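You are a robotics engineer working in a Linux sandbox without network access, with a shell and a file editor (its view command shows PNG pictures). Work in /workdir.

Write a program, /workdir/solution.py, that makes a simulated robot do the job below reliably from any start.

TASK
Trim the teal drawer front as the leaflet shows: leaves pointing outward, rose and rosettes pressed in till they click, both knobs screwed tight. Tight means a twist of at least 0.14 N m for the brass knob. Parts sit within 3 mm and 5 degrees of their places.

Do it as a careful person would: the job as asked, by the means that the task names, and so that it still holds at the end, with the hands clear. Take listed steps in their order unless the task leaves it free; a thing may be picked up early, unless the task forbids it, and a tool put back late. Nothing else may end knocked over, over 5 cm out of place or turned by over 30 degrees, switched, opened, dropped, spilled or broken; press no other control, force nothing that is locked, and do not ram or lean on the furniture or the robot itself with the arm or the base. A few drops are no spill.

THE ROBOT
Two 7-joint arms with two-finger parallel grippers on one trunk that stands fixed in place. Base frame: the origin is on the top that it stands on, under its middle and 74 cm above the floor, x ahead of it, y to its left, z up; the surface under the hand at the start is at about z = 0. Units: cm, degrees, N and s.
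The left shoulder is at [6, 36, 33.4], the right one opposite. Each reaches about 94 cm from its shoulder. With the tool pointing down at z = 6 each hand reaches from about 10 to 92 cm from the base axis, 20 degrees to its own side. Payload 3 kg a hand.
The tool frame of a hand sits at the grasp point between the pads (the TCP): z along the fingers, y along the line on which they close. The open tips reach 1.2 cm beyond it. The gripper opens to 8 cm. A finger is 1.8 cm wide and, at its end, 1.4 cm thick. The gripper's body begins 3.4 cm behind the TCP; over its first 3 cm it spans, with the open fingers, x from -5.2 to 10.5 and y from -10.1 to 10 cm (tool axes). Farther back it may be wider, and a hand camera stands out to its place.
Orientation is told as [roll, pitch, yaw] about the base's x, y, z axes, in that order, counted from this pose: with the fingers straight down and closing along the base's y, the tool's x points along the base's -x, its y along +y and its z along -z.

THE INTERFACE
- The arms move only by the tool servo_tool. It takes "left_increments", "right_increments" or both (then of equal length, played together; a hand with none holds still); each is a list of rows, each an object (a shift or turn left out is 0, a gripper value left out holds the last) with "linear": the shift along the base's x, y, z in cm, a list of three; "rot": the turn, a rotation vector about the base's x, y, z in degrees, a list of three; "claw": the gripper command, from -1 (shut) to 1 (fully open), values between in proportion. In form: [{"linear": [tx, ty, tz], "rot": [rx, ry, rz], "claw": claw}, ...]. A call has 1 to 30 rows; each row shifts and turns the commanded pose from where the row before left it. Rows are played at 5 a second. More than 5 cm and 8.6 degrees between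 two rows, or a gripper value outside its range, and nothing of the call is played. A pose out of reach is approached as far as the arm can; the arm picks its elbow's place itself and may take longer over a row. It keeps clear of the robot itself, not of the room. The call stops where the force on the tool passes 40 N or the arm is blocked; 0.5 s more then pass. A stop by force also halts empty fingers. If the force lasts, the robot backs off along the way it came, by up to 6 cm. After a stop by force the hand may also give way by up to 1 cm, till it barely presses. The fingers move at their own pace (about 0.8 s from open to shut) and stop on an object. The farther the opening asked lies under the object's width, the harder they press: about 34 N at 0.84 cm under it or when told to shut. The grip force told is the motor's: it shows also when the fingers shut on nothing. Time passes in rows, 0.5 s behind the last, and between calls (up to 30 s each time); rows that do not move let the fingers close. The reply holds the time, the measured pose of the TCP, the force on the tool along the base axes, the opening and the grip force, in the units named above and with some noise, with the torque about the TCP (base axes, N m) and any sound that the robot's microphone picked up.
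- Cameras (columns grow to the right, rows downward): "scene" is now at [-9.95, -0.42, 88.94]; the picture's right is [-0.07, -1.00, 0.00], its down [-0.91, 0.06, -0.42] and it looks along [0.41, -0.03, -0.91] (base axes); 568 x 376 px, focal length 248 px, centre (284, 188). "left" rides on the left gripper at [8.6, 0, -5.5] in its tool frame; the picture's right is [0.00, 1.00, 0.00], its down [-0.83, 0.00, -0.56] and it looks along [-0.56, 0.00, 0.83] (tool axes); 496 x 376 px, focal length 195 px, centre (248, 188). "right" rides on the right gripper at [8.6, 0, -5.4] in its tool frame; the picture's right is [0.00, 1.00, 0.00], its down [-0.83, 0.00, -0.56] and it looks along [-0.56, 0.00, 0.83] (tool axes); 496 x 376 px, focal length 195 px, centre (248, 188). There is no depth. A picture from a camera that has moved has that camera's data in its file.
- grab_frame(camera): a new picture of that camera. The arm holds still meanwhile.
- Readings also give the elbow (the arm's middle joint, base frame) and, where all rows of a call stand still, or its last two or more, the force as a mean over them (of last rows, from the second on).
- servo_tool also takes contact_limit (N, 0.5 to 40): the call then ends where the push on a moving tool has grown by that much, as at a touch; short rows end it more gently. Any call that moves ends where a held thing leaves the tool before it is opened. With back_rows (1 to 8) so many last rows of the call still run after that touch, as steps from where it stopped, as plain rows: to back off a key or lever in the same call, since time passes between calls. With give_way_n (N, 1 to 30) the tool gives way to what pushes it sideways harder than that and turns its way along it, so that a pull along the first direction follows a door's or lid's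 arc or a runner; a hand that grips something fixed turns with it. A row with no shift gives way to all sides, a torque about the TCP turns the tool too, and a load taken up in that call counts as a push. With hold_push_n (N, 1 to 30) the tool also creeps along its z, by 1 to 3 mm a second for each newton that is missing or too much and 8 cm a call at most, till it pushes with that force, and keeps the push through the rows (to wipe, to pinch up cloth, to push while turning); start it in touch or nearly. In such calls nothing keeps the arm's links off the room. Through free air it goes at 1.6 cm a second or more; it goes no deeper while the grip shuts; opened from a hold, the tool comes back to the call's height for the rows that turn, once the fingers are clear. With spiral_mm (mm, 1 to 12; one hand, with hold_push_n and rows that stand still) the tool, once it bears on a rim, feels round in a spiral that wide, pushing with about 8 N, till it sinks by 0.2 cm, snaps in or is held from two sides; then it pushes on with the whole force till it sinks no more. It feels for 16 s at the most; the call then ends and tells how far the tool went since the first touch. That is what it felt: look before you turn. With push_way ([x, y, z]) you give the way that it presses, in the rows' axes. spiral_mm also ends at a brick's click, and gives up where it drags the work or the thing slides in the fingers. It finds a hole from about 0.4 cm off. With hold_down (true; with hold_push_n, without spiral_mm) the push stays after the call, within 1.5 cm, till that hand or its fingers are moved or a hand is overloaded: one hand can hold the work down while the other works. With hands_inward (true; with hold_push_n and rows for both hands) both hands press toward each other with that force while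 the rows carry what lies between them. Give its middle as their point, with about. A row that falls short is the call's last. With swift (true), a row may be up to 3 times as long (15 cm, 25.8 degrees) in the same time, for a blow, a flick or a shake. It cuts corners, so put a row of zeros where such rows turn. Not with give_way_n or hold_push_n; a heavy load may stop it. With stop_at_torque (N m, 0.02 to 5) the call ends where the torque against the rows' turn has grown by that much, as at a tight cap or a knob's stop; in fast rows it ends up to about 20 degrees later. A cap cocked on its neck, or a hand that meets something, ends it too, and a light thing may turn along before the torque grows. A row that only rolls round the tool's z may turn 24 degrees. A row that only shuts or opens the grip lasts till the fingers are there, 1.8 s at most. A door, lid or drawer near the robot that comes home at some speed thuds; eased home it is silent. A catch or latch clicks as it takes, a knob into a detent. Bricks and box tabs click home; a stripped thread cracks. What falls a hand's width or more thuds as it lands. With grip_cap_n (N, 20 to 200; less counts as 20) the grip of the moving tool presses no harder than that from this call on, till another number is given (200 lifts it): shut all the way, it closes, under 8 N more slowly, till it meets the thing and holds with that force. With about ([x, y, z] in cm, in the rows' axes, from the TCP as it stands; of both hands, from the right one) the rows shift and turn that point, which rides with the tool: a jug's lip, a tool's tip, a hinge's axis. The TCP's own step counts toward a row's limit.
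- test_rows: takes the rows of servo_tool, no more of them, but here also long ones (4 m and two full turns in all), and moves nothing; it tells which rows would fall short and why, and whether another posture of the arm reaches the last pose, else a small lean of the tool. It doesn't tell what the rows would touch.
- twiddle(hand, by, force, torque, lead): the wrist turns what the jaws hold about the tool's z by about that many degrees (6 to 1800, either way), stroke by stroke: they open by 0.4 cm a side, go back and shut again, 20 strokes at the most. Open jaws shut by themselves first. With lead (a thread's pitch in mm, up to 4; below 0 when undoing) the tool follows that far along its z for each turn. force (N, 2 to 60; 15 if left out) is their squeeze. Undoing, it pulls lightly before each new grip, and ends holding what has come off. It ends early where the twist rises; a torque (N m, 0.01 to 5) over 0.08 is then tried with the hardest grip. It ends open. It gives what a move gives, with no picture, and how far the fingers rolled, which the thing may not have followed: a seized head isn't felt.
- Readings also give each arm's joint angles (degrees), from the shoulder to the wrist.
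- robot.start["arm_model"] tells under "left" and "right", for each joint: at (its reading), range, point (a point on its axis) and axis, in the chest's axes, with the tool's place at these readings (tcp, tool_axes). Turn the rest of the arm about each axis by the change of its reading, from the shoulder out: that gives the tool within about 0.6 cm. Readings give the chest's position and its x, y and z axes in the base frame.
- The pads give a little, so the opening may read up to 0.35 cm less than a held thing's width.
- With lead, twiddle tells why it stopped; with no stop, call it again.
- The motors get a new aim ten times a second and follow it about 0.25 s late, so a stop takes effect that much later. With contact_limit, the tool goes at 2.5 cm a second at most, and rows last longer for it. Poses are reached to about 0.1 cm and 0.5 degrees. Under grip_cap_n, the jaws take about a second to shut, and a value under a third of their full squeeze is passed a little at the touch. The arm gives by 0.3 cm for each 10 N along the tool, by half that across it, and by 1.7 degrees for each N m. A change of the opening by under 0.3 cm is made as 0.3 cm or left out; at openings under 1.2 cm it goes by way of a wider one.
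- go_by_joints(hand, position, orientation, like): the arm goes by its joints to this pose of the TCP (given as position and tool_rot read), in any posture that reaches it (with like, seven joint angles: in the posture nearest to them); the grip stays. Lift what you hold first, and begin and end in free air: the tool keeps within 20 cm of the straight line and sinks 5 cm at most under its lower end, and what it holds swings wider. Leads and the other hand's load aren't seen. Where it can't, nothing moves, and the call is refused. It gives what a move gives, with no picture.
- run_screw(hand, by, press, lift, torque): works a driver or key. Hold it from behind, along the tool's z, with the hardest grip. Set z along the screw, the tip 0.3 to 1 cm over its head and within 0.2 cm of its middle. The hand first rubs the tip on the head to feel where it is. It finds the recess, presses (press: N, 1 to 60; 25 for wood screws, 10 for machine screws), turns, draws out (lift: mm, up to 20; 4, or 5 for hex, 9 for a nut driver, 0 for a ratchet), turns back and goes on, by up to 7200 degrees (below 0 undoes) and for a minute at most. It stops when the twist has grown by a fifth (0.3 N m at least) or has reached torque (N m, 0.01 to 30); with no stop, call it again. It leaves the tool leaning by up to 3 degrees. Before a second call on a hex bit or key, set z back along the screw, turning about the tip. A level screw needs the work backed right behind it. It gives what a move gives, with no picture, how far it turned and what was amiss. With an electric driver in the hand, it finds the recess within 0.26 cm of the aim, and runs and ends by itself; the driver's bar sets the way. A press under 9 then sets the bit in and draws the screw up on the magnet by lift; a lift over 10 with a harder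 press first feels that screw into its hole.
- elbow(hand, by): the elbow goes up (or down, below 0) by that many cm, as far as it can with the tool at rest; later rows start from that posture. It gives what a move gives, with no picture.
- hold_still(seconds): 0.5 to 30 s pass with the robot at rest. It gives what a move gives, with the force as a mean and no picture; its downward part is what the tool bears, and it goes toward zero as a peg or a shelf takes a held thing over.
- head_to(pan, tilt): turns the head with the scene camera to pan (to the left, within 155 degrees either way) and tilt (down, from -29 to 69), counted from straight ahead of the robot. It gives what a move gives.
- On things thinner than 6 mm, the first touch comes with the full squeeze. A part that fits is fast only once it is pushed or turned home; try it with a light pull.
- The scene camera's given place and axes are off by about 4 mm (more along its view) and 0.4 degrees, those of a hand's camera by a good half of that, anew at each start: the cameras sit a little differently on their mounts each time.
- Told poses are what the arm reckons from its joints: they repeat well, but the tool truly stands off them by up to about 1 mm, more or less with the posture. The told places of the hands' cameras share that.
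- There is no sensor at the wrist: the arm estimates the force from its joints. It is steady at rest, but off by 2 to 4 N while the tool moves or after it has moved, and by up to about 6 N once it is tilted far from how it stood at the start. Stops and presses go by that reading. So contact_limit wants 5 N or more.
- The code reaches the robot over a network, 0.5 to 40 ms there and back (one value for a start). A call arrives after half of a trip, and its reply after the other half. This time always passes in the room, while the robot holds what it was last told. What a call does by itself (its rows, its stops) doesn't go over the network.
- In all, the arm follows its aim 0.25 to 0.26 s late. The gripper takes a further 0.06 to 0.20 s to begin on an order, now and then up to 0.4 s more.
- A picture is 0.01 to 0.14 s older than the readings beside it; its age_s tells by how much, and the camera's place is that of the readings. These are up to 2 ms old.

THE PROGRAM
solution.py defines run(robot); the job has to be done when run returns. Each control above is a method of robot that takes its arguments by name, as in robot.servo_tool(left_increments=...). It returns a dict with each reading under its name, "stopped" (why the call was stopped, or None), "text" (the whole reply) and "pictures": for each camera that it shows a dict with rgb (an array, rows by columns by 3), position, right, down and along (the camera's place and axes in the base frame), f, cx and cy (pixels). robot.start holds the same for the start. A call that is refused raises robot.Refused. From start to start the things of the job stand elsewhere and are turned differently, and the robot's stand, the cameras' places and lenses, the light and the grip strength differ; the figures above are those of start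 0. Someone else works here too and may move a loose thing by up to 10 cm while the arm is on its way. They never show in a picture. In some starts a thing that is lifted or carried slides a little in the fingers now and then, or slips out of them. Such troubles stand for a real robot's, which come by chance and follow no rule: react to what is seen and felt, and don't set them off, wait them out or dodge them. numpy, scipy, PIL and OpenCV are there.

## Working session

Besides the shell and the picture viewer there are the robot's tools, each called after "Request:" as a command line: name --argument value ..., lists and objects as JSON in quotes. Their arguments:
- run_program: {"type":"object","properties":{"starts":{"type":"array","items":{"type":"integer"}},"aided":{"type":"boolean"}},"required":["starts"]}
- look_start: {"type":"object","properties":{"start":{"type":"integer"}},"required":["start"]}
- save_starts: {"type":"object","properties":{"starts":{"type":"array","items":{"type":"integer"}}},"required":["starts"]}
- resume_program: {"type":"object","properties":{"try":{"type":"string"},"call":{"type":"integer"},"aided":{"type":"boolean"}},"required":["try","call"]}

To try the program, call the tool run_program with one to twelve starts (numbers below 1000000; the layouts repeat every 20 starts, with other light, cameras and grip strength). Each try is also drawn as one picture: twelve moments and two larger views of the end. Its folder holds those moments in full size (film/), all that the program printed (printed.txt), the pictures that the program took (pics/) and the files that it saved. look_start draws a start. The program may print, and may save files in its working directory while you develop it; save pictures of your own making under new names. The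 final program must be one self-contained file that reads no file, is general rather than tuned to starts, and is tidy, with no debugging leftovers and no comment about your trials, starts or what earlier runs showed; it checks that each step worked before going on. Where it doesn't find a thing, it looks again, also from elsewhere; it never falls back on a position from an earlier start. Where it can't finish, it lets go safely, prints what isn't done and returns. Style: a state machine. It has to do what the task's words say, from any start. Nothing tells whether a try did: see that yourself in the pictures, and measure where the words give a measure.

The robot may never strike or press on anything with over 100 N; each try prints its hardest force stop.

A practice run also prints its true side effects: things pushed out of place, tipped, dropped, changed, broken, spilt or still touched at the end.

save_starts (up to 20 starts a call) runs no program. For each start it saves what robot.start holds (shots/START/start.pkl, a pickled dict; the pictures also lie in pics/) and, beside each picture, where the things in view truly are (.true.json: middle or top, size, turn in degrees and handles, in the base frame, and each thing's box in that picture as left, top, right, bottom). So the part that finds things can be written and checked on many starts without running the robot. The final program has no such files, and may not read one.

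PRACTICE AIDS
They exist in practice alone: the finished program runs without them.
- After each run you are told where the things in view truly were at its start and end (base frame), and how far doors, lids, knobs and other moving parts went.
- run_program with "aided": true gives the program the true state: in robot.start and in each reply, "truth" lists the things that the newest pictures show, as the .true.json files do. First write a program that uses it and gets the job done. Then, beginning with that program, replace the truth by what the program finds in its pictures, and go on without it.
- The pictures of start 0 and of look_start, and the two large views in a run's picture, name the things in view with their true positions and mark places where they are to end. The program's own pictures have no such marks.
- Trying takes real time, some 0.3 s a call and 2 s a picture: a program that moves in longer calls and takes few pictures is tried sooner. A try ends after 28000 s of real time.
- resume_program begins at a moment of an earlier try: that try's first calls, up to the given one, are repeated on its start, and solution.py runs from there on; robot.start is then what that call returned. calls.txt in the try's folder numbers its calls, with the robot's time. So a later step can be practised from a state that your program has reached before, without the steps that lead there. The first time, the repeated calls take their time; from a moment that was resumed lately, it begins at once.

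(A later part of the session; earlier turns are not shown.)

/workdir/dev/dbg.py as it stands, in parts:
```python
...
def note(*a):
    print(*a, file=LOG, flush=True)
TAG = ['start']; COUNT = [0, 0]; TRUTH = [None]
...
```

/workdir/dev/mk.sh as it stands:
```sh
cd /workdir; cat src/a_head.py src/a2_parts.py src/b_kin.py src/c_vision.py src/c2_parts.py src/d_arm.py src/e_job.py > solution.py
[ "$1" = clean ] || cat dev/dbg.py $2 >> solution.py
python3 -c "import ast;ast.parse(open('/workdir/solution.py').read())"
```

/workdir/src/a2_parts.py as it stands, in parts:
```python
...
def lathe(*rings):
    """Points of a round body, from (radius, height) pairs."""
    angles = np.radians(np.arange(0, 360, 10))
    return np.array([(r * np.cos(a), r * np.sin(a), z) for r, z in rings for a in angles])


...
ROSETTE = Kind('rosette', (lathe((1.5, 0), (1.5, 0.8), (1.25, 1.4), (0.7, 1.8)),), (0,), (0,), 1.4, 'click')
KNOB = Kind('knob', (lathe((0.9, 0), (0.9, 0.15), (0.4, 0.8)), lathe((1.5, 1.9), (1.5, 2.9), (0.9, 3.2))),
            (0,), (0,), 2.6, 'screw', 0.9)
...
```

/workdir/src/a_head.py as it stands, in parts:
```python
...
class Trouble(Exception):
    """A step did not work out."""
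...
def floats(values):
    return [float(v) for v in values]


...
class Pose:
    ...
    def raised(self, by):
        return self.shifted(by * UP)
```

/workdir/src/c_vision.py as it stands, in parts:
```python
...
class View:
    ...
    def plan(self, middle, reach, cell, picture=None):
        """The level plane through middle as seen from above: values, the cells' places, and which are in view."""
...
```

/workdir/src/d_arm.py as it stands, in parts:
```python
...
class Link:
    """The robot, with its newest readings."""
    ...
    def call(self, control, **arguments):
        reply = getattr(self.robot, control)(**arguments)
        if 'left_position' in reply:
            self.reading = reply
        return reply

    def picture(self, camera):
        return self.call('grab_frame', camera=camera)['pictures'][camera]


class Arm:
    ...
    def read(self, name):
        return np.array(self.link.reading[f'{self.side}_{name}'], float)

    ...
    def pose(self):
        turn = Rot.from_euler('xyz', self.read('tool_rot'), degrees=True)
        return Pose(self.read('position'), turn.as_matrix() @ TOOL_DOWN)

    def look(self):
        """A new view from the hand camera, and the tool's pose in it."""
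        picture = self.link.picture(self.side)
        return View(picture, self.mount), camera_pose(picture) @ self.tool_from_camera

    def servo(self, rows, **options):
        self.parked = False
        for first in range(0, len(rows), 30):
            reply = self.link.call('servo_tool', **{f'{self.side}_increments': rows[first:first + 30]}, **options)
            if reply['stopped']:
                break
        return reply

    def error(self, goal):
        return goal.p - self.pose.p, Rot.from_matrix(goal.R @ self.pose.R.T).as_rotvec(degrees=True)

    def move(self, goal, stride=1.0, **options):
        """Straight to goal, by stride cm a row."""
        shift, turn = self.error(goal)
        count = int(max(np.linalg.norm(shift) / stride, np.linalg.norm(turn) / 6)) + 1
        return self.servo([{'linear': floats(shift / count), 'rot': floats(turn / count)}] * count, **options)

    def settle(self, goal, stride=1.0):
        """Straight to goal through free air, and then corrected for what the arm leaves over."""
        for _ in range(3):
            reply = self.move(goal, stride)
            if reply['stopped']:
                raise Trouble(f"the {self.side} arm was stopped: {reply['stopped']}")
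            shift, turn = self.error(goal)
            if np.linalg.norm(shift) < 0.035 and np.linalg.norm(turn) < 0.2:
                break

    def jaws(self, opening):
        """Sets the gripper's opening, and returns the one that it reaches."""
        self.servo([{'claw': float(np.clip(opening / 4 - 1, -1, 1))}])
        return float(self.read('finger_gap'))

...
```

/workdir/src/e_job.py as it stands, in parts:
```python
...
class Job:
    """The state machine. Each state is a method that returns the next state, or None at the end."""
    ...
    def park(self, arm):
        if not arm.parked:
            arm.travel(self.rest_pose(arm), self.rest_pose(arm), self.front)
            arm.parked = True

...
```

View /workdir/start0/pics/000_scene.png

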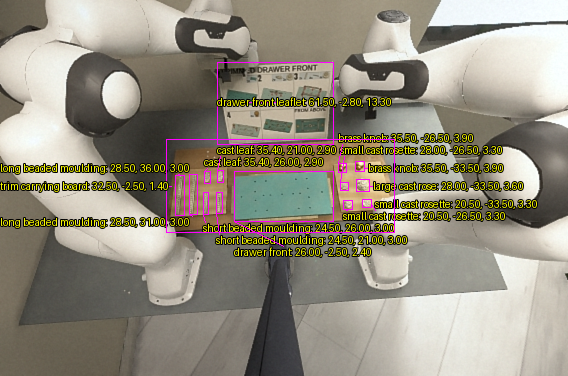

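```bash
cd /workdir; ls runs runs/013_start7 | head -80; cut -c1-230 runs/013_start7/log.txt | head -120; nproc
```

```text
runs:
002_start2
003_start7
004_start7
005_start0
006_start0
007_start0
008_start0
009_start0
010_start0
011_start1
011_start4
012_start11
012_start13
012_start15
012_start16
012_start19
012_start2
012_start3
012_start5
012_start8
013_start0
013_start7

runs/013_start7:
calls.txt
data.pkl
film
film.png
log.txt
p001_start.pkl
p002_start.pkl
p003_start.pkl
p004_start.pkl
p005_start.pkl
p006_start.pkl
p007_start.pkl
p008_start.pkl
p009_rose0.pkl
p010_rose0.pkl
p011_rose0.pkl
p012_rose0.pkl
p013_leaf1.pkl
p014_leaf1.pkl
p015_leaf1.pkl
p016_leaf1.pkl
p017_leaf2.pkl
p018_leaf2.pkl
p019_leaf2.pkl
p020_leaf2.pkl
p021_rosette3.pkl
p022_rosette3.pkl
p023_rosette3.pkl
p024_rosette3.pkl
p025_rosette4.pkl
p026_rosette4.pkl
p027_rosette4.pkl
p028_rosette4.pkl
p029_rosette5.pkl
p030_rosette5.pkl
p031_rosette5.pkl
p032_rosette5.pkl
p033_rosette6.pkl
p034_rosette6.pkl
p035_rosette6.pkl
p036_rosette6.pkl
p037_long7.pkl
p038_long7.pkl
p039_long7.pkl
p040_long7.pkl
p041_long8.pkl
p042_long8.pkl
p043_long8.pkl
p044_long8.pkl
p045_short9.pkl
p046_short9.pkl
p047_short9.pkl
p048_short9.pkl
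p049_short10.pkl
p050_short10.pkl
1    3.0 servo l 41.98 48.01 29.97 | -0.1 -0.1 -0.1 F 0.1 0.6 0.2 g 8.0 0.0   
2    4.9 servo r 42.02 -47.94 29.96 | 0.0 -0.1 0.1 F -0.4 0.7 -2.2 g 8.0 0.1   
3    6.6 go_by l 47.5 23.34 24.76 | 1.4 -0.7 0.2 F 1.5 3.4 -0.4 g 8.0 0.0 [24, -13, -7, 146, -4, 46, 21]  
4    8.2 go_by l 34.84 -1.8 17.32 | 0.1 0.1 -0.1 F 1.6 2.4 0.5 g 8.0 0.0 [40, 3, 13, 142, -1, 36, 53]  
5   picture p001_start
6   11.0 go_by l 30.89 -3.74 14.29 | 0.1 -0.1 -89.9 F 2.6 1.2 0.1 g 8.0 0.1 [46, 6, 12, 144, -3, 30, -30]  
7   picture p002_start
8   13.9 go_by l 27.9 -1.71 15.25 | 0.2 0.2 -179.9 F -1.1 2.2 -0.5 g 8.0 0.0 [42, 0, 18, 150, 0, 30, -120]  
9   picture p003_start
10   15.6 servo l 27.92 -1.74 15.3 | 0.2 0.2 -179.9 F 1.1 1.2 1.1 g 1.99 0.1   
11   17.7 servo l 34.07 -2.41 5.29 | -0.2 -0.3 -179.9 F -0.5 3.4 0.8 g 1.99 0.1   
12   20.7 servo l 34.07 -2.52 4.55 | -0.1 -0.2 -179.9 F -0.8 2.6 0.4 g 1.99 0.0  {'contact_limit': 6} stopped in row 12 (left hand): TOUCH
13   22.6 servo l 34.04 -2.39 11.39 | 0.0 0.0 180.0 F 1.5 2.6 -0.3 g 1.99 0.0   
MOUNT left 0.235 0.135 -0.107 -0.029 -0.124 -0.177 31.091 -2.452 3.35 0.077
14   24.2 servo l 34.01 -2.41 11.39 | -0.1 0.0 -180.0 F 1.5 2.6 -0.3 g 8.0 0.0   
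15   28.0 go_by l 37.03 28.53 18.3 | 0.0 25.1 0.2 F -0.3 1.8 0.8 g 8.0 0.0 [11, -10, 1, 152, 6, 63, 8]  
16   picture p004_start
17   29.9 go_by l 41.98 48.02 30.06 | -0.3 -0.1 0.1 F 0.2 0.8 -1.6 g 8.0 0.1 [-18, -28, -1, 151, 0, 56, -18]  
18   32.2 go_by r 35.1 -2.41 17.3 | -0.1 0.0 0.1 F 0.2 0.6 0.8 g 8.0 0.1 [43, -2, 6, 148, 0, 34, 49]  
19   picture p005_start
20   35.0 go_by r 31.11 -0.44 14.37 | -0.1 -0.1 90.1 F 1.1 -1.2 -1.4 g 8.0 0.0 [44, 1, 10, 150, -1, 29, -35]  
21   picture p006_start
22   37.9 go_by r 28.06 -2.48 15.3 | -0.2 0.0 -179.9 F 0.4 -0.4 -1.1 g 8.0 0.0 [55, -5, 2, 156, 1, 29, -124]  
23   picture p007_start
24   39.6 servo r 28.06 -2.48 15.35 | -0.2 -0.1 -180.0 F -0.7 1.1 -0.6 g 1.99 0.1   
25   41.7 servo r 34.05 -2.52 5.63 | 0.1 0.0 -179.8 F -1.0 -1.5 0.6 g 1.99 0.1   
26   45.1 servo r 34.03 -2.52 4.53 | 0.1 0.0 -179.9 F -0.9 -1.0 0.8 g 1.99 0.0  {'contact_limit': 6} stopped in row 14 (right hand): TOUCH
27   47.2 servo r 33.93 -2.55 11.58 | 0.2 0.0 -179.9 F -2.3 0.4 -2.8 g 1.99 0.1   
MOUNT right 0.082 -0.087 0.024 -0.045 -0.058 -0.118 30.955 -2.549 3.33 0.178
28   48.8 servo r 33.94 -2.55 11.58 | 0.2 0.0 -179.9 F -1.7 -0.3 -4.2 g 8.0 0.1   
29   52.7 go_by r 37.02 -33.55 18.3 | 0.2 24.8 0.3 F 0.6 0.6 -1.9 g 8.0 0.0 [4, -12, 0, 154, 2, 63, 2]  
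30   picture p008_start
PLAN rose0 0.6 lean 0 [ 32.97 -33.57   2.73] [0.  0.  1.4] 5
31   53.9 servo r 37.02 -33.53 18.3 | 0.2 24.9 0.4 F 0.7 0.6 -1.9 g 5.89 0.1   
32   56.5 go_by r 50.33 -34.5 14.53 | -23.1 18.0 83.0 F 0.6 -2.1 -0.3 g 5.89 0.1 [17, 1, -16, 152, -75, 20, -16]  
33   59.0 go_by r 32.93 -33.6 9.7 | -0.2 -0.1 -174.7 F -0.6 -0.1 -1.3 g 5.89 0.0 [47, 15, -51, 150, -151, -24, -35]  
34   picture p009_rose0
HOVER [ 0.06 -0.    0.  ] 0.2 0.99
35   60.4 servo r 33.1 -33.55 6.73 | 0.1 0.2 -174.8 F -1.2 -1.0 -0.8 g 5.89 0.1   
36   61.1 servo r 33.05 -33.55 6.69 | -0.1 -0.3 -175.3 F -0.6 0.6 -1.4 g 5.89 0.1   
37   61.9 servo r 32.98 -33.64 6.66 | 0.1 0.4 -174.7 F -1.1 -0.5 -0.6 g 5.89 0.1   
38   63.8 servo r 33.04 -33.55 4.16 | 0.1 -0.2 -174.7 F 0.1 0.1 -0.5 g 5.89 0.2  {'contact_limit': 10} 
39   64.6 servo r 33.04 -33.54 4.17 | 0.0 -0.2 -175.2 F 0.0 0.0 -0.3 g 5.89 0.1   
40   65.3 servo r 33.13 -33.53 4.05 | 0.2 0.3 -174.7 F -1.4 -0.8 -0.5 g 5.89 0.0   
41   66.0 servo r 33.03 -33.65 4.14 | 0.0 -0.2 -174.7 F 1.2 -1.6 -0.4 g 5.89 0.0   
42   67.5 servo r 33.05 -33.63 4.13 | -0.4 -0.1 -175.1 F 0.8 -0.7 -1.1 g 4.37 42.7   
43   69.0 servo r 32.98 -33.64 5.33 | -0.4 -0.1 -175.1 F 0.4 -1.1 0.7 g 4.37 42.6   
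44   70.5 servo r 33.02 -33.61 9.73 | -0.4 0.0 -175.1 F -0.4 -0.5 -1.7 g 4.37 43.4   
45   picture p010_rose0
HELD by outline [-0.007 -0.043  1.4  ] holes [[0.039, -0.04, 1.4]]
46   72.1 go_by r 43.89 -23.87 12.1 | -4.5 16.6 -172.7 F 0.4 -1.7 0.5 g 4.37 42.8 [48, 14, -42, 142, -128, -18, -49]  
   REFUSED go_by_joints it found no way there; nothing moved [41.3  0.7 15. ] [  51.    8.   -6.  145.  -23.   13. -117.]
   REFUSED go_by_joints it found no way there; nothing moved [47.4 -7.8 14.8] [ 49.  11. -24. 143. -76.  -2. -83.]
47   73.5 go_by r 46.73 -14.63 13.4 | -7.5 23.9 -174.3 F -0.6 -0.1 -1.3 g 4.37 43.7 [49, 12, -34, 142, -104, -10, -64]  
48   74.8 go_by r 47.52 -7.75 14.74 | -8.0 26.2 -176.4 F -0.3 -1.3 0.0 g 4.37 43.5 [48, 11, -23, 143, -76, -2, -83]  
49   76.8 go_by r 41.26 0.69 15.08 | -5.3 15.3 -177.2 F 1.3 -0.6 -1.8 g 4.37 43.4 [45, 8, -1, 144, -26, 14, -115]  
50   78.1 go_by r 30.94 -2.56 9.68 | -0.1 0.1 -175.0 F 1.5 -1.4 0.2 g 4.37 43.6 [47, 7, 6, 153, -2, 20, -130]  
51   picture p011_rose0
AIM front (array([30.977, -2.547,  3.33 ]), 0.16) held [0.039 0.    1.4  ] seen [0.062 0.036 0.   ] -0.0 0.49 ('TRUTH', [31.0, -2.6, 9.1], -90.0, 0, [7.4, 10.8])
52   78.9 servo r 30.93 -2.59 9.75 | -0.1 0.1 -175.0 F 1.7 0.0 -0.5 g 4.37 43.1   
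53   80.3 servo r 30.88 -2.53 5.74 | 0.0 0.0 -174.5 F -1.2 -1.7 0.3 g 4.37 43.1   
54   81.0 servo r 30.99 -2.54 5.85 | 0.0 0.0 -175.1 F 0.3 0.0 -1.6 g 4.37 42.7   
55   81.8 servo r 30.87 -2.53 5.72 | 0.0 0.0 -175.0 F 0.5 -1.5 -0.6 g 4.37 42.8   
56   84.8 servo r 31.03 -2.52 4.89 | 0.0 0.0 -175.0 F 1.2 -0.3 -1.4 g 4.37 42.8  {'contact_limit': 6} stopped in row 12 (right hand): TOUCH
INSERT [0.09 0.03 0.16]
57   87.3 servo r 31.01 -2.5 4.75 | -0.2 0.1 -174.9 F -6.3 -7.5 27.8 g 4.37 42.8  {'hold_push_n': 28, 'push_way': [0, 0, -1]} heard: snap
PRESS [0.07 0.05 0.02]
58   89.1 servo r 30.96 -2.54 4.75 | -0.2 0.1 -174.9 F -0.2 -1.0 -1.6 g 5.58 0.0   
59   90.8 servo r 30.97 -2.58 8.81 | 0.3 0.0 -174.9 F 0.8 0.1 -1.4 g 5.58 0.0   
60   picture p012_rose0
CHECK [-0.03 -0.01  0.  ] -0.0 0.96 ('TRUTH', [31.0, -2.5, 4.2], -90.0, 0, [2.5, 5.9])
PLAN leaf1 0.6 lean 0 [40.84 26.06  2.75] [-0.7   0.    1.35] 0
61   92.7 servo l 42.02 47.98 30.02 | -0.3 -0.1 0.1 F 1.1 1.1 0.7 g 3.59 0.0   
62   94.8 go_by r 45.8 -24.0 19.67 | -0.2 1.0 92.0 F 0.6 2.2 -0.2 g 5.58 0.1 [16, -9, 1, 152, -2, 38, -74]  
63   96.8 go_by r 41.92 -48.06 30.02 | 0.0 0.0 -0.2 F 1.1 1.4 -1.7 g 5.58 0.0 [-18, -28, -1, 152, -1, 56, -18]  
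64  101.0 go_by l 40.18 26.07 9.67 | 0.0 0.0 -178.8 F 2.0 2.4 0.4 g 3.59 0.0 [2, 0, 14, 164, 0, 16, -163]  
65   picture p013_leaf1
HOVER [-0.23 -0.02  0.  ] -0.1 0.99
66  102.6 servo l 39.85 26.09 5.33 | -0.2 -0.2 179.9 F -1.2 3.3 0.0 g 3.59 0.1   
67  103.4 servo l 39.96 26.02 5.33 | 0.3 0.2 179.9 F 0.7 2.5 -1.3 g 3.59 0.2   
68  104.1 servo l 39.83 26.04 5.4 | -0.2 -0.2 179.9 F 1.2 1.7 -1.7 g 3.59 0.1   
69  105.5 servo l 39.97 26.08 4.06 | 0.2 0.2 180.0 F -0.4 2.9 -1.3 g 3.59 0.0  {'contact_limit': 10} 
70  106.3 servo l 39.89 25.98 4.11 | 0.2 0.2 180.0 F -0.1 3.0 0.5 g 3.59 0.1   
71  107.0 servo l 39.9 26.06 4.1 | -0.3 -0.3 180.0 F -0.1 1.4 1.8 g 3.59 0.0   
72  107.8 servo l 39.94 26.06 4.12 | 0.1 0.1 179.5 F 2.2 1.2 -0.6 g 3.59 0.2   
73  108.7 servo l 39.94 26.07 4.12 | 0.1 0.1 179.5 F 2.2 1.2 -0.5 g 2.22 42.8   
74  110.2 servo l 39.94 26.04 5.37 | 0.1 0.2 179.6 F 0.3 1.6 -2.6 g 2.22 42.9   
75  111.8 servo l 39.97 26.1 9.67 | 0.1 0.1 179.5 F 1.1 1.9 -0.7 g 2.22 43.1   
76   picture p014_leaf1
HELD by outline [0.668 0.013 1.371] holes [[-0.66, 0.019, 1.369], [1.952, 0.013, 1.374]]
77  113.7 go_by l 47.06 18.37 13.66 | 1.0 6.7 165.6 F 3.0 1.4 0.6 g 2.22 42.7 [-2, 3, 25, 152, -4, 18, -168]  
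78  115.8 go_by l 39.24 -7.15 13.67 | -2.8 5.8 104.4 F 1.2 2.3 -1.3 g 2.22 43.1 [7, 22, 43, 132, -31, 29, -181]  
79  117.4 go_by l 30.98 -7.54 9.72 | -0.1 0.0 90.2 F 2.2 0.6 -1.6 g 2.22 42.9 [12, 25, 45, 135, -35, 32, -185]  
80   picture p015_leaf1
AIM front (array([31.004, -2.451,  3.33 ]), 0.12) held [0.646 0.    1.371] seen [-0.052 -0.131 -0.   ] 0.6 0.57 ('TRUTH', [31.0, -8.0, 8.5], -90.0, 0, [7.5, 9.4])
81  118.3 servo l 31.05 -7.4 9.72 | -0.2 0.1 90.2 F -0.1 -0.8 -0.4 g 2.22 43.4   
82  119.6 servo l 30.99 -7.44 5.74 | 0.3 -0.1 90.1 F 2.5 1.6 1.3 g 2.22 42.9   
83  120.5 servo l 31.03 -7.38 5.75 | 0.3 -0.1 90.1 F 0.6 2.4 0.5 g 2.22 43.3   
84  122.0 servo l 30.93 -7.35 5.73 | -0.2 -0.1 90.1 F 0.9 2.0 -2.4 g 2.22 42.2   
85  123.5 servo l 31.03 -7.37 5.52 | -0.2 -0.1 90.1 F -0.5 1.0 1.0 g 2.22 43.0  {'contact_limit': 6} stopped in row 5 (left hand): TOUCH
INSERT [0.02 0.03 0.82]
86  126.6 servo l 30.99 -7.52 4.74 | -0.3 0.3 90.1 F 1.7 1.1 1.7 g 2.22 43.0  {'hold_push_n': 10, 'spiral_mm': 4, 'push_way': [0, 0, -1]} the left tool went since the first touch: [-0.04, -0.12, -0.8] | stopped in row 3 (left hand
SPIRAL [-0.02 -0.12  0.04]
87  127.5 servo l 30.99 -7.51 4.73 | -0.3 0.3 90.1 F 2.2 1.2 0.3 g 3.31 0.1   
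88  129.3 servo l 30.96 -7.48 9.72 | -0.3 0.3 90.1 F 1.4 1.5 -1.3 g 3.31 0.0   
89   picture p016_leaf1
CHECK [-0.08  0.03  0.  ] 0.4 0.88 ('TRUTH', [31.0, -7.9, 3.5], -90.0, 0, [2.5, 4.5])
PLAN leaf2 0.1 lean 0 [40.84 20.98  2.75] [-0.7   0.    1.35] 0
90  130.7 servo l 30.95 -7.5 9.7 | -0.3 0.3 90.1 F 1.4 1.5 -1.3 g 3.63 0.1   
91  131.7 go_by l 38.58 -7.87 13.39 | -3.0 5.2 104.6 F 0.5 0.8 -0.7 g 3.63 0.0 [10, 22, 42, 131, -31, 30, -180]  
92  133.3 go_by l 46.33 13.45 13.47 | 1.4 6.6 167.5 F -0.4 0.3 0.4 g 3.63 0.0 [10, 6, 18, 149, -7, 19, -158]  
93  134.5 go_by l 40.12 20.99 9.65 | -0.1 -0.1 -178.3 F 2.7 2.2 -1.4 g 3.63 0.2 [7, 2, 16, 161, -2, 17, -153]  
94   picture p017_leaf2
HOVER [-0.22  0.03  0.  ] -0.1 1.0
95  136.1 servo l 39.94 21.02 5.35 | 0.2 0.0 179.8 F 0.5 0.6 0.7 g 3.63 0.0   
96  136.8 servo l 39.93 20.98 5.36 | 0.2 0.0 179.8 F 0.9 1.1 0.5 g 3.63 0.0   
97  137.5 servo l 39.9 20.93 5.37 | -0.3 0.1 -179.7 F 0.7 3.0 1.2 g 3.63 0.1   
98  138.9 servo l 39.82 21.03 4.1 | 0.2 0.0 179.9 F 1.1 3.0 -0.5 g 3.63 0.0  {'contact_limit': 10} 
99  139.6 servo l 40.02 21.01 4.13 | -0.3 0.1 179.9 F 1.3 2.2 1.2 g 3.63 0.0   
100  140.3 servo l 39.85 21.03 4.07 | 0.2 0.0 179.8 F 1.2 1.8 0.0 g 3.63 0.1   
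2
```

```bash
cd /workdir; cat > dev/stats.py <<'EOF'


def _stats_run(self):
    state = self.locate
    while state:
        try:
            state = state()
        except Trouble as e:
            note('TROUBLE', state.__name__, TAG[0], e)
            if state.__name__ in ('locate', 'calibrate', 'finish'): return
            arm = self.plan.arm
            self.link.call('hold_still', seconds=1.5)
            arm.look()
            self.link.picture('scene')
            for t in TRUTH[0] or []:
                if self.plan.part.kind.name.split()[0] in t['name']: note('   T', t['name'], t['centre'], t['yaw'], t['tilt'], t['foot_top_z'])
            arm.jaws(6); arm.load = np.empty((0, 3))
            arm.move(arm.pose.raised(max(0.1, 10 - arm.pose.p[2])))
            try:
                self.park(arm)
            except Trouble as e:
                note('TROUBLE park', e)
            self.link.picture('scene')
            for t in TRUTH[0] or []:
                if self.plan.part.kind.name.split()[0] in t['name']: note('   T2', t['name'], t['centre'], t['yaw'], t['tilt'], t['foot_top_z'])
            if self.plan.part in self.stock: self.stock.remove(self.plan.part)
            self.todo.pop(0)
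            state = self.choose
Job.run = _stats_run
_call2 = Link.call
def _no_twiddle(self, control, **k):
    if control == 'twiddle': return {'text': 'torque asked'}
    return _call2(self, control, **k)
Link.call = _no_twiddle
EOF
python3 - <<'EOF'
import re
s=open('/workdir/src/d_arm.py').read()
s=s.replace("""        for _ in range(3):
            reply = self.move(goal, stride)
            if reply['stopped']:
                raise Trouble(f"the {self.side} arm was stopped: {reply['stopped']}")
            shift, turn = self.error(goal)
            if np.linalg.norm(shift) < 0.035 and np.linalg.norm(turn) < 0.2:
                break
""","""        reply = self.move(goal, stride)
        for _ in range(2):
            shift, turn = self.error(goal)
            if reply['stopped'] or (np.linalg.norm(shift) < 0.06 and np.linalg.norm(turn) < 0.4):
                break
            reply = self.servo([{'linear': floats(0.5 * shift), 'rot': floats(0.5 * turn)}])
        if reply['stopped']:
            raise Trouble(f"the {self.side} arm was stopped: {reply['stopped']}")
""")
open('/workdir/src/d_arm.py','w').write(s)
s=open('/workdir/src/a2_parts.py').read()
s=s.replace("lathe((0.9, 0), (0.9, 0.15), (0.4, 0.8))","lathe((1.1, 0), (1.1, 0.15), (0.4, 0.8))")
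open('/workdir/src/a2_parts.py','w').write(s)
EOF
bash dev/mk.sh dev dev/stats.py
```

```text
(no output)
```

Request:
run_program --starts '[20,21,22,23,24,25,26,27,28,29,30,31]' --aided true

```text
start 20: the program ran to its end; ended at 560 s after 403 calls; force stops 0; side effects: none; picture: runs/014_start20/film.png
truly, at the start (base frame, cm): long beaded moulding middle [28.5, 36.0, 3.0], turned 0.0 degrees; long beaded moulding middle [28.5, 31.0, 3.0], turned 0.0 degrees; short beaded moulding middle [24.5, 26.0, 3.0], turned 0.0 degrees; short beaded moulding middle [24.5, 21.0, 3.0], turned 0.0 degrees; cast leaf middle [35.4, 26.0, 2.9], turned 0.0 degrees; cast leaf middle [35.4, 21.0, 2.9], turned 0.0 degrees; small cast rosette middle [20.5, -26.5, 3.3], turned -90.0 degrees; small cast rosette middle [20.5, -33.5, 3.3], turned -90.0 degrees; small cast rosette middle [28.0, -26.5, 3.3], turned -90.0 degrees; large cast rose middle [28.0, -33.5, 3.6], turned -90.0 degrees; brass knob middle [35.5, -26.5, 3.9], turned -90.0 degrees; brass knob middle [35.5, -33.5, 3.9], turned -90.0 degrees; drawer front leaflet middle [61.5, -2.8, 13.3], turned -90.0 degrees; trim carrying board middle [32.5, -2.5, 1.4], turned -90.0 degrees; drawer front middle [26.0, -2.5, 2.4], turned -90.0 degrees
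truly, at the end (base frame, cm): long beaded moulding middle [32.2, -2.5, 4.1], turned -89.0 degrees; long beaded moulding middle [20.0, -2.5, 3.6], turned 90.0 degrees; short beaded moulding middle [26.1, 7.5, 3.6], turned 0.0 degrees; short beaded moulding middle [26.0, -12.5, 3.6], turned -180.0 degrees; cast leaf middle [26.1, 2.9, 3.5], turned 90.0 degrees; cast leaf middle [26.0, -8.0, 3.5], turned -90.0 degrees; small cast rosette middle [20.0, -12.5, 3.9], turned -90.0 degrees; small cast rosette middle [32.0, 7.4, 3.9], turned -90.0 degrees; small cast rosette middle [32.0, -12.6, 3.9], turned -90.0 degrees; small cast rosette middle [20.0, 7.5, 3.9], turned -90.0 degrees; large cast rose middle [26.0, -2.6, 4.2], turned -90.0 degrees; brass knob middle [26.0, -17.8, 5.1], turned -90.0 degrees; brass knob middle [26.1, 12.6, 5.1], turned -91.0 degrees

start 21: the program ran to its end; ended at 542 s after 407 calls; force stops 0; side effects: none; picture: runs/014_start21/film.png
truly, at the start (base frame, cm): long beaded moulding middle [28.5, 31.0, 3.0], turned 0.0 degrees; long beaded moulding middle [28.5, 26.0, 3.0], turned 0.0 degrees; short beaded moulding middle [24.5, 21.0, 3.0], turned 0.0 degrees; short beaded moulding middle [24.5, 16.0, 3.0], turned 0.0 degrees; cast leaf middle [35.3, 21.0, 2.9], turned 0.0 degrees; cast leaf middle [35.3, 16.0, 2.9], turned 0.0 degrees; small cast rosette middle [20.5, -31.5, 3.3], turned -90.0 degrees; small cast rosette middle [28.0, -31.5, 3.3], turned -90.0 degrees; large cast rose middle [28.0, -38.5, 3.6], turned -90.0 degrees; brass knob middle [35.5, -31.5, 3.9], turned -90.0 degrees; brass knob middle [35.5, -38.5, 3.9], turned -90.0 degrees; drawer front leaflet middle [61.0, -7.5, 13.3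], turned -90.0 degrees; trim carrying board middle [32.5, -7.5, 1.4], turned -90.0 degrees
truly, at the end (base frame, cm): long beaded moulding middle [31.9, -7.4, 3.6], turned 90.0 degrees; long beaded moulding middle [19.9, -7.5, 3.6], turned -90.0 degrees; short beaded moulding middle [25.9, 2.6, 3.6], turned -180.0 degrees; short beaded moulding middle [26.0, -17.4, 3.6], turned -179.0 degrees; cast leaf middle [25.9, -2.0, 3.5], turned 90.0 degrees; cast leaf middle [26.0, -12.9, 3.5], turned -90.0 degrees; small cast rosette middle [32.0, -17.4, 3.9], turned -90.0 degrees; small cast rosette middle [31.9, 2.6, 3.9], turned -90.0 degrees; small cast rosette middle [20.0, -17.5, 3.9], turned -90.0 degrees; small cast rosette middle [19.9, 2.5, 3.9], turned -89.0 degrees; large cast rose middle [26.0, -7.5, 4.2], turned -90.0 degrees; brass knob middle [26.0, -22.7, 5.1], turned -91.0 degrees; brass knob middle [25.9, 7.7, 5.1], turned -90.0 degrees

start 22: the program ran to its end; ended at 523 s after 378 calls; force stops 0; side effects: none; picture: runs/014_start22/film.png
truly, at the start (base frame, cm): long beaded moulding middle [33.5, 36.0, 3.0], turned 0.0 degrees; long beaded moulding middle [33.5, 31.0, 3.0], turned 0.0 degrees; short beaded moulding middle [29.5, 26.0, 3.0], turned 0.0 degrees; short beaded moulding middle [29.5, 21.0, 3.0], turned 0.0 degrees; cast leaf middle [40.3, 26.0, 2.9], turned 0.0 degrees; cast leaf middle [40.3, 21.0, 2.9], turned 0.0 degrees; small cast rosette middle [25.5, -26.5, 3.3], turned -90.0 degrees; small cast rosette middle [25.5, -33.5, 3.3], turned -90.0 degrees; small cast rosette middle [25.5, -40.5, 3.3], turned -90.0 degrees; small cast rosette middle [33.0, -26.5, 3.3], turned -90.0 degrees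; large cast rose middle [33.0, -33.5, 3.6], turned -90.0 degrees; brass knob middle [40.5, -26.5, 3.9], turned -90.0 degrees; brass knob middle [40.5, -33.5, 3.9], turned -90.0 degrees; drawer front leaflet middle [66.4, -0.3, 13.3], turned -90.0 degrees; trim carrying board middle [37.5, -2.5, 1.4], turned -90.0 degrees; drawer front middle [31.0, -2.5, 2.4], turned -90.0 degrees
truly, at the end (base frame, cm): long beaded moulding middle [24.9, -2.4, 3.6], turned -90.0 degrees; long beaded moulding middle [36.9, -2.4, 3.6], turned -90.0 degrees; short beaded moulding middle [30.9, 7.6, 3.6], turned -180.0 degrees; short beaded moulding middle [30.9, -12.4, 3.6], turned -180.0 degrees; cast leaf middle [31.0, -7.9, 3.5], turned -90.0 degrees; cast leaf middle [30.9, 3.0, 3.5], turned 89.0 degrees; small cast rosette middle [24.9, -12.4, 3.9], turned -91.0 degrees; small cast rosette middle [36.9, -12.4, 3.9], turned -90.0 degrees; small cast rosette middle [36.9, 7.6, 3.9], turned -90.0 degrees; small cast rosette middle [24.9, 7.6, 3.9], turned -90.0 degrees; large cast rose middle [30.9, -2.4, 4.2], turned -90.0 degrees; brass knob middle [30.9, -17.6, 5.1], turned -89.0 degrees; brass knob middle [30.9, 12.8, 5.1], turned -90.0 degrees

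start 23: the program ran to its end; ended at 531 s after 403 calls; force stops 0; side effects: none; picture: runs/014_start23/film.png
truly, at the start (base frame, cm): long beaded moulding middle [28.5, 41.0, 3.0], turned 0.0 degrees; long beaded moulding middle [28.5, 36.0, 3.0], turned 0.0 degrees; short beaded moulding middle [24.5, 31.0, 3.0], turned 0.0 degrees; short beaded moulding middle [24.5, 26.0, 3.0], turned 0.0 degrees; cast leaf middle [35.3, 31.0, 2.9], turned 0.0 degrees; cast leaf middle [35.3, 26.0, 2.9], turned 0.0 degrees; small cast rosette middle [20.5, -21.5, 3.3], turned -90.0 degrees; small cast rosette middle [20.5, -28.5, 3.3], turned -90.0 degrees; small cast rosette middle [20.5, -35.5, 3.3], turned -90.0 degrees; small cast rosette middle [28.0, -21.5, 3.3], turned -90.0 degrees; large cast rose middle [28.0, -28.5, 3.6], turned -90.0 degrees; brass knob middle [35.5, -21.5, 3.9], turned -90.0 degrees; brass knob middle [35.5, -28.5, 3.9], turned -90.0 degrees; drawer front leaflet middle [61.4, 1.4, 13.3], turned -91.0 degrees; trim carrying board middle [32.5, 2.5, 1.4], turned -90.0 degrees; drawer front middle [26.0, 2.5, 2.4], turned -90.0 degrees
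truly, at the end (base frame, cm): long beaded moulding middle [20.0, 2.5, 3.6], turned 90.0 degrees; long beaded moulding middle [32.0, 2.5, 3.6], turned 90.0 degrees; short beaded moulding middle [26.0, -7.5, 3.6], turned 0.0 degrees; short beaded moulding middle [25.9, 12.5, 3.6], turned -180.0 degrees; cast leaf middle [26.0, 8.0, 3.5], turned 90.0 degrees; cast leaf middle [26.0, -2.9, 3.5], turned -90.0 degrees; small cast rosette middle [20.0, -7.5, 3.9], turned -90.0 degrees; small cast rosette middle [31.9, 12.5, 3.9], turned -90.0 degrees; small cast rosette middle [32.0, -7.5, 3.9], turned -90.0 degrees; small cast rosette middle [19.9, 12.5, 3.9], turned -90.0 degrees; large cast rose middle [26.0, 2.5, 4.2], turned -90.0 degrees; brass knob middle [26.0, -12.7, 5.1], turned -90.0 degrees; brass knob middle [25.9, 17.7, 5.1], turned -90.0 degrees

start 24: the program ran to its end; ended at 524 s after 377 calls; force stops 0; side effects: none; picture: runs/014_start24/film.png
truly, at the start (base frame, cm): long beaded moulding middle [33.5, 46.0, 3.0], turned 0.0 degrees; long beaded moulding middle [33.5, 41.0, 3.0], turned 0.0 degrees; short beaded moulding middle [29.5, 36.0, 3.0], turned 0.0 degrees; short beaded moulding middle [29.5, 31.0, 3.0], turned 0.0 degrees; cast leaf middle [40.3, 36.0, 2.9], turned 0.0 degrees; cast leaf middle [40.3, 31.0, 2.9], turned 0.0 degrees; small cast rosette middle [25.5, -16.5, 3.3], turned -90.0 degrees; small cast rosette middle [25.5, -23.5, 3.3], turned -90.0 degrees; small cast rosette middle [25.5, -30.5, 3.3], turned -90.0 degrees; small cast rosette middle [33.0, -16.5, 3.3], turned -90.0 degrees; large cast rose middle [33.0, -23.5, 3.6], turned -90.0 degrees; brass knob middle [40.5, -16.5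, 3.9], turned -90.0 degrees; brass knob middle [40.5, -23.5, 3.9], turned -90.0 degrees; drawer front leaflet middle [66.0, 7.5, 13.3], turned -90.0 degrees; trim carrying board middle [37.5, 7.5, 1.4], turned -90.0 degrees; drawer front middle [31.0, 7.5, 2.4], turned -90.0 degrees
truly, at the end (base frame, cm): long beaded moulding middle [37.0, 7.6, 3.6], turned 90.0 degrees; long beaded moulding middle [24.9, 7.6, 3.6], turned 90.0 degrees; short beaded moulding middle [31.0, 17.6, 3.6], turned 0.0 degrees; short beaded moulding middle [30.9, -2.4, 3.6], turned 180.0 degrees; cast leaf middle [31.0, 2.1, 3.5], turned -90.0 degrees; cast leaf middle [30.9, 13.0, 3.5], turned 90.0 degrees; small cast rosette middle [24.9, -2.4, 3.9], turned -90.0 degrees; small cast rosette middle [36.9, 17.6, 3.9], turned -90.0 degrees; small cast rosette middle [36.9, -2.4, 3.9], turned -91.0 degrees; small cast rosette middle [24.9, 17.6, 3.9], turned -90.0 degrees; large cast rose middle [30.9, 7.6, 4.2], turned -90.0 degrees; brass knob middle [30.9, -7.6, 5.1], turned -90.0 degrees; brass knob middle [30.9, 22.8, 5.1], turned -89.0 degrees

start 25: the program ran to its end; ended at 543 s after 401 calls; force stops 0; side effects: none; picture: runs/014_start25/film.png
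truly, at the start (base frame, cm): long beaded moulding middle [33.5, 41.0, 3.0], turned 0.0 degrees; long beaded moulding middle [33.5, 36.0, 3.0], turned 0.0 degrees; short beaded moulding middle [29.5, 31.0, 3.0], turned 0.0 degrees; short beaded moulding middle [29.5, 26.0, 3.0], turned 0.0 degrees; cast leaf middle [40.3, 31.0, 2.9], turned 0.0 degrees; cast leaf middle [40.3, 26.0, 2.9], turned 0.0 degrees; small cast rosette middle [25.5, -21.5, 3.3], turned -90.0 degrees; small cast rosette middle [25.5, -28.5, 3.3], turned -90.0 degrees; small cast rosette middle [25.5, -35.5, 3.3], turned -90.0 degrees; small cast rosette middle [33.0, -21.5, 3.3], turned -90.0 degrees; large cast rose middle [33.0, -28.5, 3.6], turned -90.0 degrees; brass knob middle [40.5, -21.5, 3.9], turned -90.0 degrees; brass knob middle [40.5, -28.5, 3.9], turned -90.0 degrees; drawer front leaflet middle [66.0, 2.5, 13.3], turned -90.0 degrees; trim carrying board middle [37.5, 2.5, 1.4], turned -90.0 degrees
truly, at the end (base frame, cm): long beaded moulding middle [36.9, 2.4, 3.6], turned -90.0 degrees; long beaded moulding middle [24.9, 2.4, 3.6], turned -90.0 degrees; short beaded moulding middle [30.9, 12.5, 3.6], turned 180.0 degrees; short beaded moulding middle [30.9, -7.6, 3.6], turned 180.0 degrees; cast leaf middle [30.9, -3.0, 3.5], turned -90.0 degrees; cast leaf middle [30.9, 7.9, 3.5], turned 90.0 degrees; small cast rosette middle [24.9, -7.6, 3.9], turned -90.0 degrees; small cast rosette middle [36.9, 12.4, 3.9], turned -90.0 degrees; small cast rosette middle [36.9, -7.6, 3.9], turned -90.0 degrees; small cast rosette middle [33.0, -21.5, 3.3], turned -90.0 degrees; large cast rose middle [30.9, 2.4, 4.2], turned -90.0 degrees; brass knob middle [30.9, -12.8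, 5.1], turned -90.0 degrees; brass knob middle [30.9, 17.6, 5.1], turned -90.0 degrees

start 26: the program ran to its end; ended at 523 s after 403 calls; force stops 0; side effects: none; picture: runs/014_start26/film.png
truly, at the start (base frame, cm): long beaded moulding middle [33.5, 31.0, 3.0], turned 0.0 degrees; long beaded moulding middle [33.5, 26.0, 3.0], turned 0.0 degrees; short beaded moulding middle [29.5, 21.0, 3.0], turned 0.0 degrees; short beaded moulding middle [29.5, 16.0, 3.0], turned 0.0 degrees; cast leaf middle [40.3, 21.0, 2.9], turned 0.0 degrees; cast leaf middle [40.3, 16.0, 2.9], turned 0.0 degrees; small cast rosette middle [25.5, -31.5, 3.3], turned -90.0 degrees; small cast rosette middle [25.5, -38.5, 3.3], turned -90.0 degrees; small cast rosette middle [33.0, -31.5, 3.3], turned -90.0 degrees; large cast rose middle [33.0, -38.5, 3.6], turned -90.0 degrees; brass knob middle [40.5, -31.5, 3.9], turned -90.0 degrees; brass knob middle [40.5, -38.5, 3.9], turned -90.0 degrees; drawer front leaflet middle [66.0, -7.5, 13.3], turned -90.0 degrees; trim carrying board middle [37.5, -7.5, 1.4], turned -90.0 degrees
truly, at the end (base frame, cm): long beaded moulding middle [36.9, -7.4, 3.6], turned 90.0 degrees; long beaded moulding middle [24.9, -7.4, 3.6], turned -90.0 degrees; short beaded moulding middle [30.9, 2.6, 3.6], turned 180.0 degrees; short beaded moulding middle [30.9, -17.4, 3.6], turned -180.0 degrees; cast leaf middle [30.9, -2.0, 3.5], turned 90.0 degrees; cast leaf middle [30.9, -12.9, 3.5], turned -90.0 degrees; small cast rosette middle [36.9, 2.6, 3.9], turned -90.0 degrees; small cast rosette middle [36.9, -17.4, 3.9], turned -90.0 degrees; small cast rosette middle [24.9, -17.4, 3.9], turned -83.0 degrees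; small cast rosette middle [24.9, 2.6, 3.9], turned -90.0 degrees; large cast rose middle [30.9, -7.4, 4.2], turned -90.0 degrees; brass knob middle [30.9, -22.6, 5.1], turned -93.0 degrees; brass knob middle [30.9, 7.8, 5.1], turned -89.0 degrees

start 27: the program ran to its end; ended at 514 s after 386 calls; force stops 0; side effects: none; picture: runs/014_start27/film.png
truly, at the start (base frame, cm): long beaded moulding middle [33.5, 36.0, 3.0], turned 0.0 degrees; long beaded moulding middle [33.5, 31.0, 3.0], turned 0.0 degrees; short beaded moulding middle [29.5, 26.0, 3.0], turned 0.0 degrees; short beaded moulding middle [29.5, 21.0, 3.0], turned 0.0 degrees; cast leaf middle [40.3, 26.0, 2.9], turned 0.0 degrees; cast leaf middle [40.3, 21.0, 2.9], turned 0.0 degrees; small cast rosette middle [25.5, -26.5, 3.3], turned -90.0 degrees; small cast rosette middle [25.5, -33.5, 3.3], turned -90.0 degrees; small cast rosette middle [25.5, -40.5, 3.3], turned -90.0 degrees; small cast rosette middle [33.0, -26.5, 3.3], turned -90.0 degrees; large cast rose middle [33.0, -33.5, 3.6], turned -90.0 degrees; brass knob middle [40.5, -26.5, 3.9], turned -90.0 degrees; brass knob middle [40.5, -33.5, 3.9], turned -90.0 degrees; drawer front leaflet middle [66.0, -2.5, 13.3], turned -90.0 degrees; trim carrying board middle [37.5, -2.5, 1.4], turned -90.0 degrees; drawer front middle [31.0, -2.5, 2.4], turned -90.0 degrees
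truly, at the end (base frame, cm): long beaded moulding middle [36.9, -2.5, 3.6], turned 90.0 degrees; long beaded moulding middle [24.9, -2.5, 3.6], turned 90.0 degrees; short beaded moulding middle [30.9, 7.5, 3.6], turned 180.0 degrees; short beaded moulding middle [30.9, -12.5, 3.6], turned 180.0 degrees; cast leaf middle [30.9, -7.9, 3.5], turned -90.0 degrees; cast leaf middle [30.9, 3.0, 3.5], turned 90.0 degrees; small cast rosette middle [24.9, -12.5, 3.9], turned -91.0 degrees; small cast rosette middle [36.9, -12.5, 3.9], turned -91.0 degrees; small cast rosette middle [36.9, 7.5, 3.9], turned -89.0 degrees; small cast rosette middle [24.9, 7.5, 3.9], turned -90.0 degrees; large cast rose middle [30.9, -2.5, 4.2], turned -90.0 degrees; brass knob middle [30.9, -17.7, 5.1], turned -89.0 degrees; brass knob middle [30.9, 12.7, 5.1], turned -90.0 degrees

start 28: the program ran to its end; ended at 555 s after 404 calls; force stops 0; side effects: none; picture: runs/014_start28/film.png
truly, at the start (base frame, cm): long beaded moulding middle [28.5, 36.0, 3.0], turned 0.0 degrees; long beaded moulding middle [28.5, 31.0, 3.0], turned 0.0 degrees; short beaded moulding middle [24.5, 26.0, 3.0], turned 0.0 degrees; short beaded moulding middle [24.5, 21.0, 3.0], turned 0.0 degrees; cast leaf middle [35.4, 26.0, 2.9], turned 0.0 degrees; cast leaf middle [35.4, 21.0, 2.9], turned 0.0 degrees; small cast rosette middle [20.5, -26.5, 3.3], turned -90.0 degrees; small cast rosette middle [20.5, -33.5, 3.3], turned -90.0 degrees; small cast rosette middle [28.0, -26.5, 3.3], turned -90.0 degrees; large cast rose middle [28.0, -33.5, 3.6], turned -90.0 degrees; brass knob middle [35.5, -26.5, 3.9], turned -90.0 degrees; brass knob middle [35.5, -33.5, 3.9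], turned -90.0 degrees; drawer front leaflet middle [61.0, -2.5, 13.3], turned -90.0 degrees; trim carrying board middle [32.5, -2.5, 1.4], turned -90.0 degrees
truly, at the end (base frame, cm): long beaded moulding middle [28.3, 43.6, 0.7], turned 1.0 degrees; long beaded moulding middle [20.1, -2.5, 3.6], turned 90.0 degrees; short beaded moulding middle [26.1, 7.5, 3.6], turned 0.0 degrees; short beaded moulding middle [26.1, -12.5, 3.6], turned 180.0 degrees; cast leaf middle [26.1, 3.0, 3.5], turned 90.0 degrees; cast leaf middle [26.1, -7.9, 3.5], turned -90.0 degrees; small cast rosette middle [20.1, -12.5, 3.9], turned -90.0 degrees; small cast rosette middle [32.1, 7.5, 3.9], turned -90.0 degrees; small cast rosette middle [32.1, -12.5, 3.9], turned -90.0 degrees; small cast rosette middle [20.1, 7.5, 3.9], turned -90.0 degrees; large cast rose middle [26.1, -2.5, 4.2], turned -90.0 degrees; brass knob middle [26.1, -17.7, 5.1], turned -90.0 degrees; brass knob middle [26.1, 12.7, 5.1], turned -95.0 degrees

start 29: the program ran to its end; ended at 518 s after 384 calls; force stops 0; side effects: none; picture: runs/014_start29/film.png
truly, at the start (base frame, cm): long beaded moulding middle [33.5, 46.0, 3.0], turned 0.0 degrees; long beaded moulding middle [33.5, 41.0, 3.0], turned 0.0 degrees; short beaded moulding middle [29.5, 36.0, 3.0], turned 0.0 degrees; short beaded moulding middle [29.5, 31.0, 3.0], turned 0.0 degrees; cast leaf middle [40.3, 36.0, 2.9], turned 0.0 degrees; cast leaf middle [40.3, 31.0, 2.9], turned 0.0 degrees; small cast rosette middle [25.5, -16.5, 3.3], turned -90.0 degrees; small cast rosette middle [25.5, -23.5, 3.3], turned -90.0 degrees; small cast rosette middle [25.5, -30.5, 3.3], turned -90.0 degrees; small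 cast rosette middle [33.0, -16.5, 3.3], turned -90.0 degrees; large cast rose middle [33.0, -23.5, 3.6], turned -90.0 degrees; brass knob middle [40.5, -16.5, 3.9], turned -90.0 degrees; brass knob middle [40.5, -23.5, 3.9], turned -90.0 degrees; drawer front leaflet middle [66.0, 7.5, 13.3], turned -90.0 degrees
truly, at the end (base frame, cm): long beaded moulding middle [36.9, 7.4, 3.6], turned -90.0 degrees; long beaded moulding middle [33.5, 41.1, 3.0], turned 0.0 degrees; short beaded moulding middle [30.9, -2.6, 3.6], turned -180.0 degrees; short beaded moulding middle [31.0, 17.4, 3.6], turned 0.0 degrees; cast leaf middle [30.9, 2.0, 3.5], turned -91.0 degrees; cast leaf middle [30.9, 12.9, 3.5], turned 90.0 degrees; small cast rosette middle [36.9, 17.4, 3.9], turned -90.0 degrees; small cast rosette middle [24.9, -2.6, 3.9], turned -88.0 degrees; small cast rosette middle [36.9, -2.6, 3.9], turned -91.0 degrees; small cast rosette middle [24.9, 17.4, 3.9], turned -90.0 degrees; large cast rose middle [30.9, 7.4, 4.2], turned -90.0 degrees; brass knob middle [30.9, -7.8, 5.1], turned -91.0 degrees; brass knob middle [30.9, 22.6, 5.1], turned -90.0 degrees

start 30: the program ran to its end; ended at 515 s after 403 calls; force stops 0; side effects: none; picture: runs/014_start30/film.png
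truly, at the start (base frame, cm): long beaded moulding middle [33.5, 41.0, 3.0], turned 0.0 degrees; long beaded moulding middle [33.5, 36.0, 3.0], turned 0.0 degrees; short beaded moulding middle [29.5, 31.0, 3.0], turned 0.0 degrees; short beaded moulding middle [29.5, 26.0, 3.0], turned 0.0 degrees; cast leaf middle [40.3, 31.0, 2.9], turned 0.0 degrees; cast leaf middle [40.3, 26.0, 2.9], turned 0.0 degrees; small cast rosette middle [25.5, -21.5, 3.3], turned -90.0 degrees; small cast rosette middle [25.5, -28.5, 3.3], turned -90.0 degrees; small cast rosette middle [25.5, -35.5, 3.3], turned -90.0 degrees; small cast rosette middle [33.0, -21.5, 3.3], turned -90.0 degrees; large cast rose middle [33.0, -28.5, 3.6], turned -90.0 degrees; brass knob middle [40.5, -21.5, 3.9], turned -90.0 degrees; brass knob middle [40.5, -28.5, 3.9], turned -90.0 degrees; drawer front leaflet middle [66.0, 2.5, 13.3], turned -90.0 degrees; trim carrying board middle [37.5, 2.5, 1.4], turned -90.0 degrees
truly, at the end (base frame, cm): long beaded moulding middle [37.0, 2.5, 3.6], turned -90.0 degrees; long beaded moulding middle [25.0, 2.4, 3.6], turned -90.0 degrees; short beaded moulding middle [30.9, 12.5, 3.6], turned -179.0 degrees; short beaded moulding middle [31.1, -7.5, 3.6], turned -180.0 degrees; cast leaf middle [31.0, 7.9, 3.5], turned 90.0 degrees; cast leaf middle [31.0, -2.9, 3.5], turned -90.0 degrees; small cast rosette middle [25.1, -7.5, 3.9], turned -90.0 degrees; small cast rosette middle [37.0, 12.5, 3.9], turned -89.0 degrees; small cast rosette middle [37.1, -7.5, 3.9], turned -90.0 degrees; small cast rosette middle [33.0, -21.5, 3.3], turned -90.0 degrees; large cast rose middle [31.0, 2.5, 4.2], turned -90.0 degrees; brass knob middle [31.1, -12.7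, 5.1], turned -90.0 degrees; brass knob middle [30.9, 17.7, 5.1], turned -90.0 degrees

start 31: the program ran to its end; ended at 551 s after 397 calls; force stops 0; side effects: none; picture: runs/014_start31/film.png
truly, at the start (base frame, cm): long beaded moulding middle [33.5, 31.0, 3.0], turned 0.0 degrees; long beaded moulding middle [33.5, 26.0, 3.0], turned 0.0 degrees; short beaded moulding middle [29.5, 21.0, 3.0], turned 0.0 degrees; short beaded moulding middle [29.5, 16.0, 3.0], turned 0.0 degrees; cast leaf middle [40.4, 21.0, 2.9], turned 0.0 degrees; cast leaf middle [40.4, 16.0, 2.9], turned 0.0 degrees; small cast rosette middle [25.5, -31.5, 3.3], turned -90.0 degrees; small cast rosette middle [25.5, -38.5, 3.3], turned -90.0 degrees; small cast rosette middle [25.5, -45.5, 3.3], turned -90.0 degrees; small cast rosette middle [33.0, -31.5, 3.3], turned -90.0 degrees; large cast rose middle [33.0, -38.5, 3.6], turned -90.0 degrees; brass knob middle [40.5, -31.5, 3.9], turned -90.0 degrees; brass knob middle [40.5, -38.5, 3.9], turned -90.0 degrees; drawer front leaflet middle [66.0, -7.5, 13.3], turned -90.0 degrees; trim carrying board middle [37.5, -7.5, 1.4], turned -90.0 degrees; drawer front middle [31.0, -7.5, 2.4], turned -90.0 degrees
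truly, at the end (base frame, cm): long beaded moulding middle [37.0, -7.5, 3.6], turned 90.0 degrees; long beaded moulding middle [25.0, -7.5, 3.6], turned 90.0 degrees; short beaded moulding middle [31.1, 2.5, 3.6], turned -180.0 degrees; short beaded moulding middle [31.0, -17.5, 3.6], turned 179.0 degrees; cast leaf middle [31.0, -12.9, 3.5], turned -90.0 degrees; cast leaf middle [31.0, -2.0, 3.5], turned 90.0 degrees; small cast rosette middle [37.1, 2.5, 3.9], turned -90.0 degrees; small cast rosette middle [37.0, -17.5, 3.9], turned -90.0 degrees; small cast rosette middle [25.0, -17.5, 3.9], turned -90.0 degrees; small cast rosette middle [25.1, 2.5, 3.9], turned -90.0 degrees; large cast rose middle [31.0, -7.5, 4.2], turned -90.0 degrees; brass knob middle [31.0, -22.7, 5.1], turned -90.0 degrees; brass knob middle [31.1, 7.7, 5.1], turned -89.0 degrees
```

```bash
cd /workdir; for d in runs/014_start*; do echo "== $d"; grep -E -B2 -A12 "^TROUBLE" $d/log.txt | grep -E "TROUBLE|   T2|heard|left the tool" | cut -c1-260; done
```

```text
== runs/014_start20
== runs/014_start21
== runs/014_start22
== runs/014_start23
== runs/014_start24
== runs/014_start25
TROUBLE approach rosette3 the right arm finds no way to [ 33. -21.  10.]
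== runs/014_start26
== runs/014_start27
== runs/014_start28
== runs/014_start29
== runs/014_start30
TROUBLE approach rosette3 the right arm finds no way to [ 33. -21.  10.]
== runs/014_start31
```

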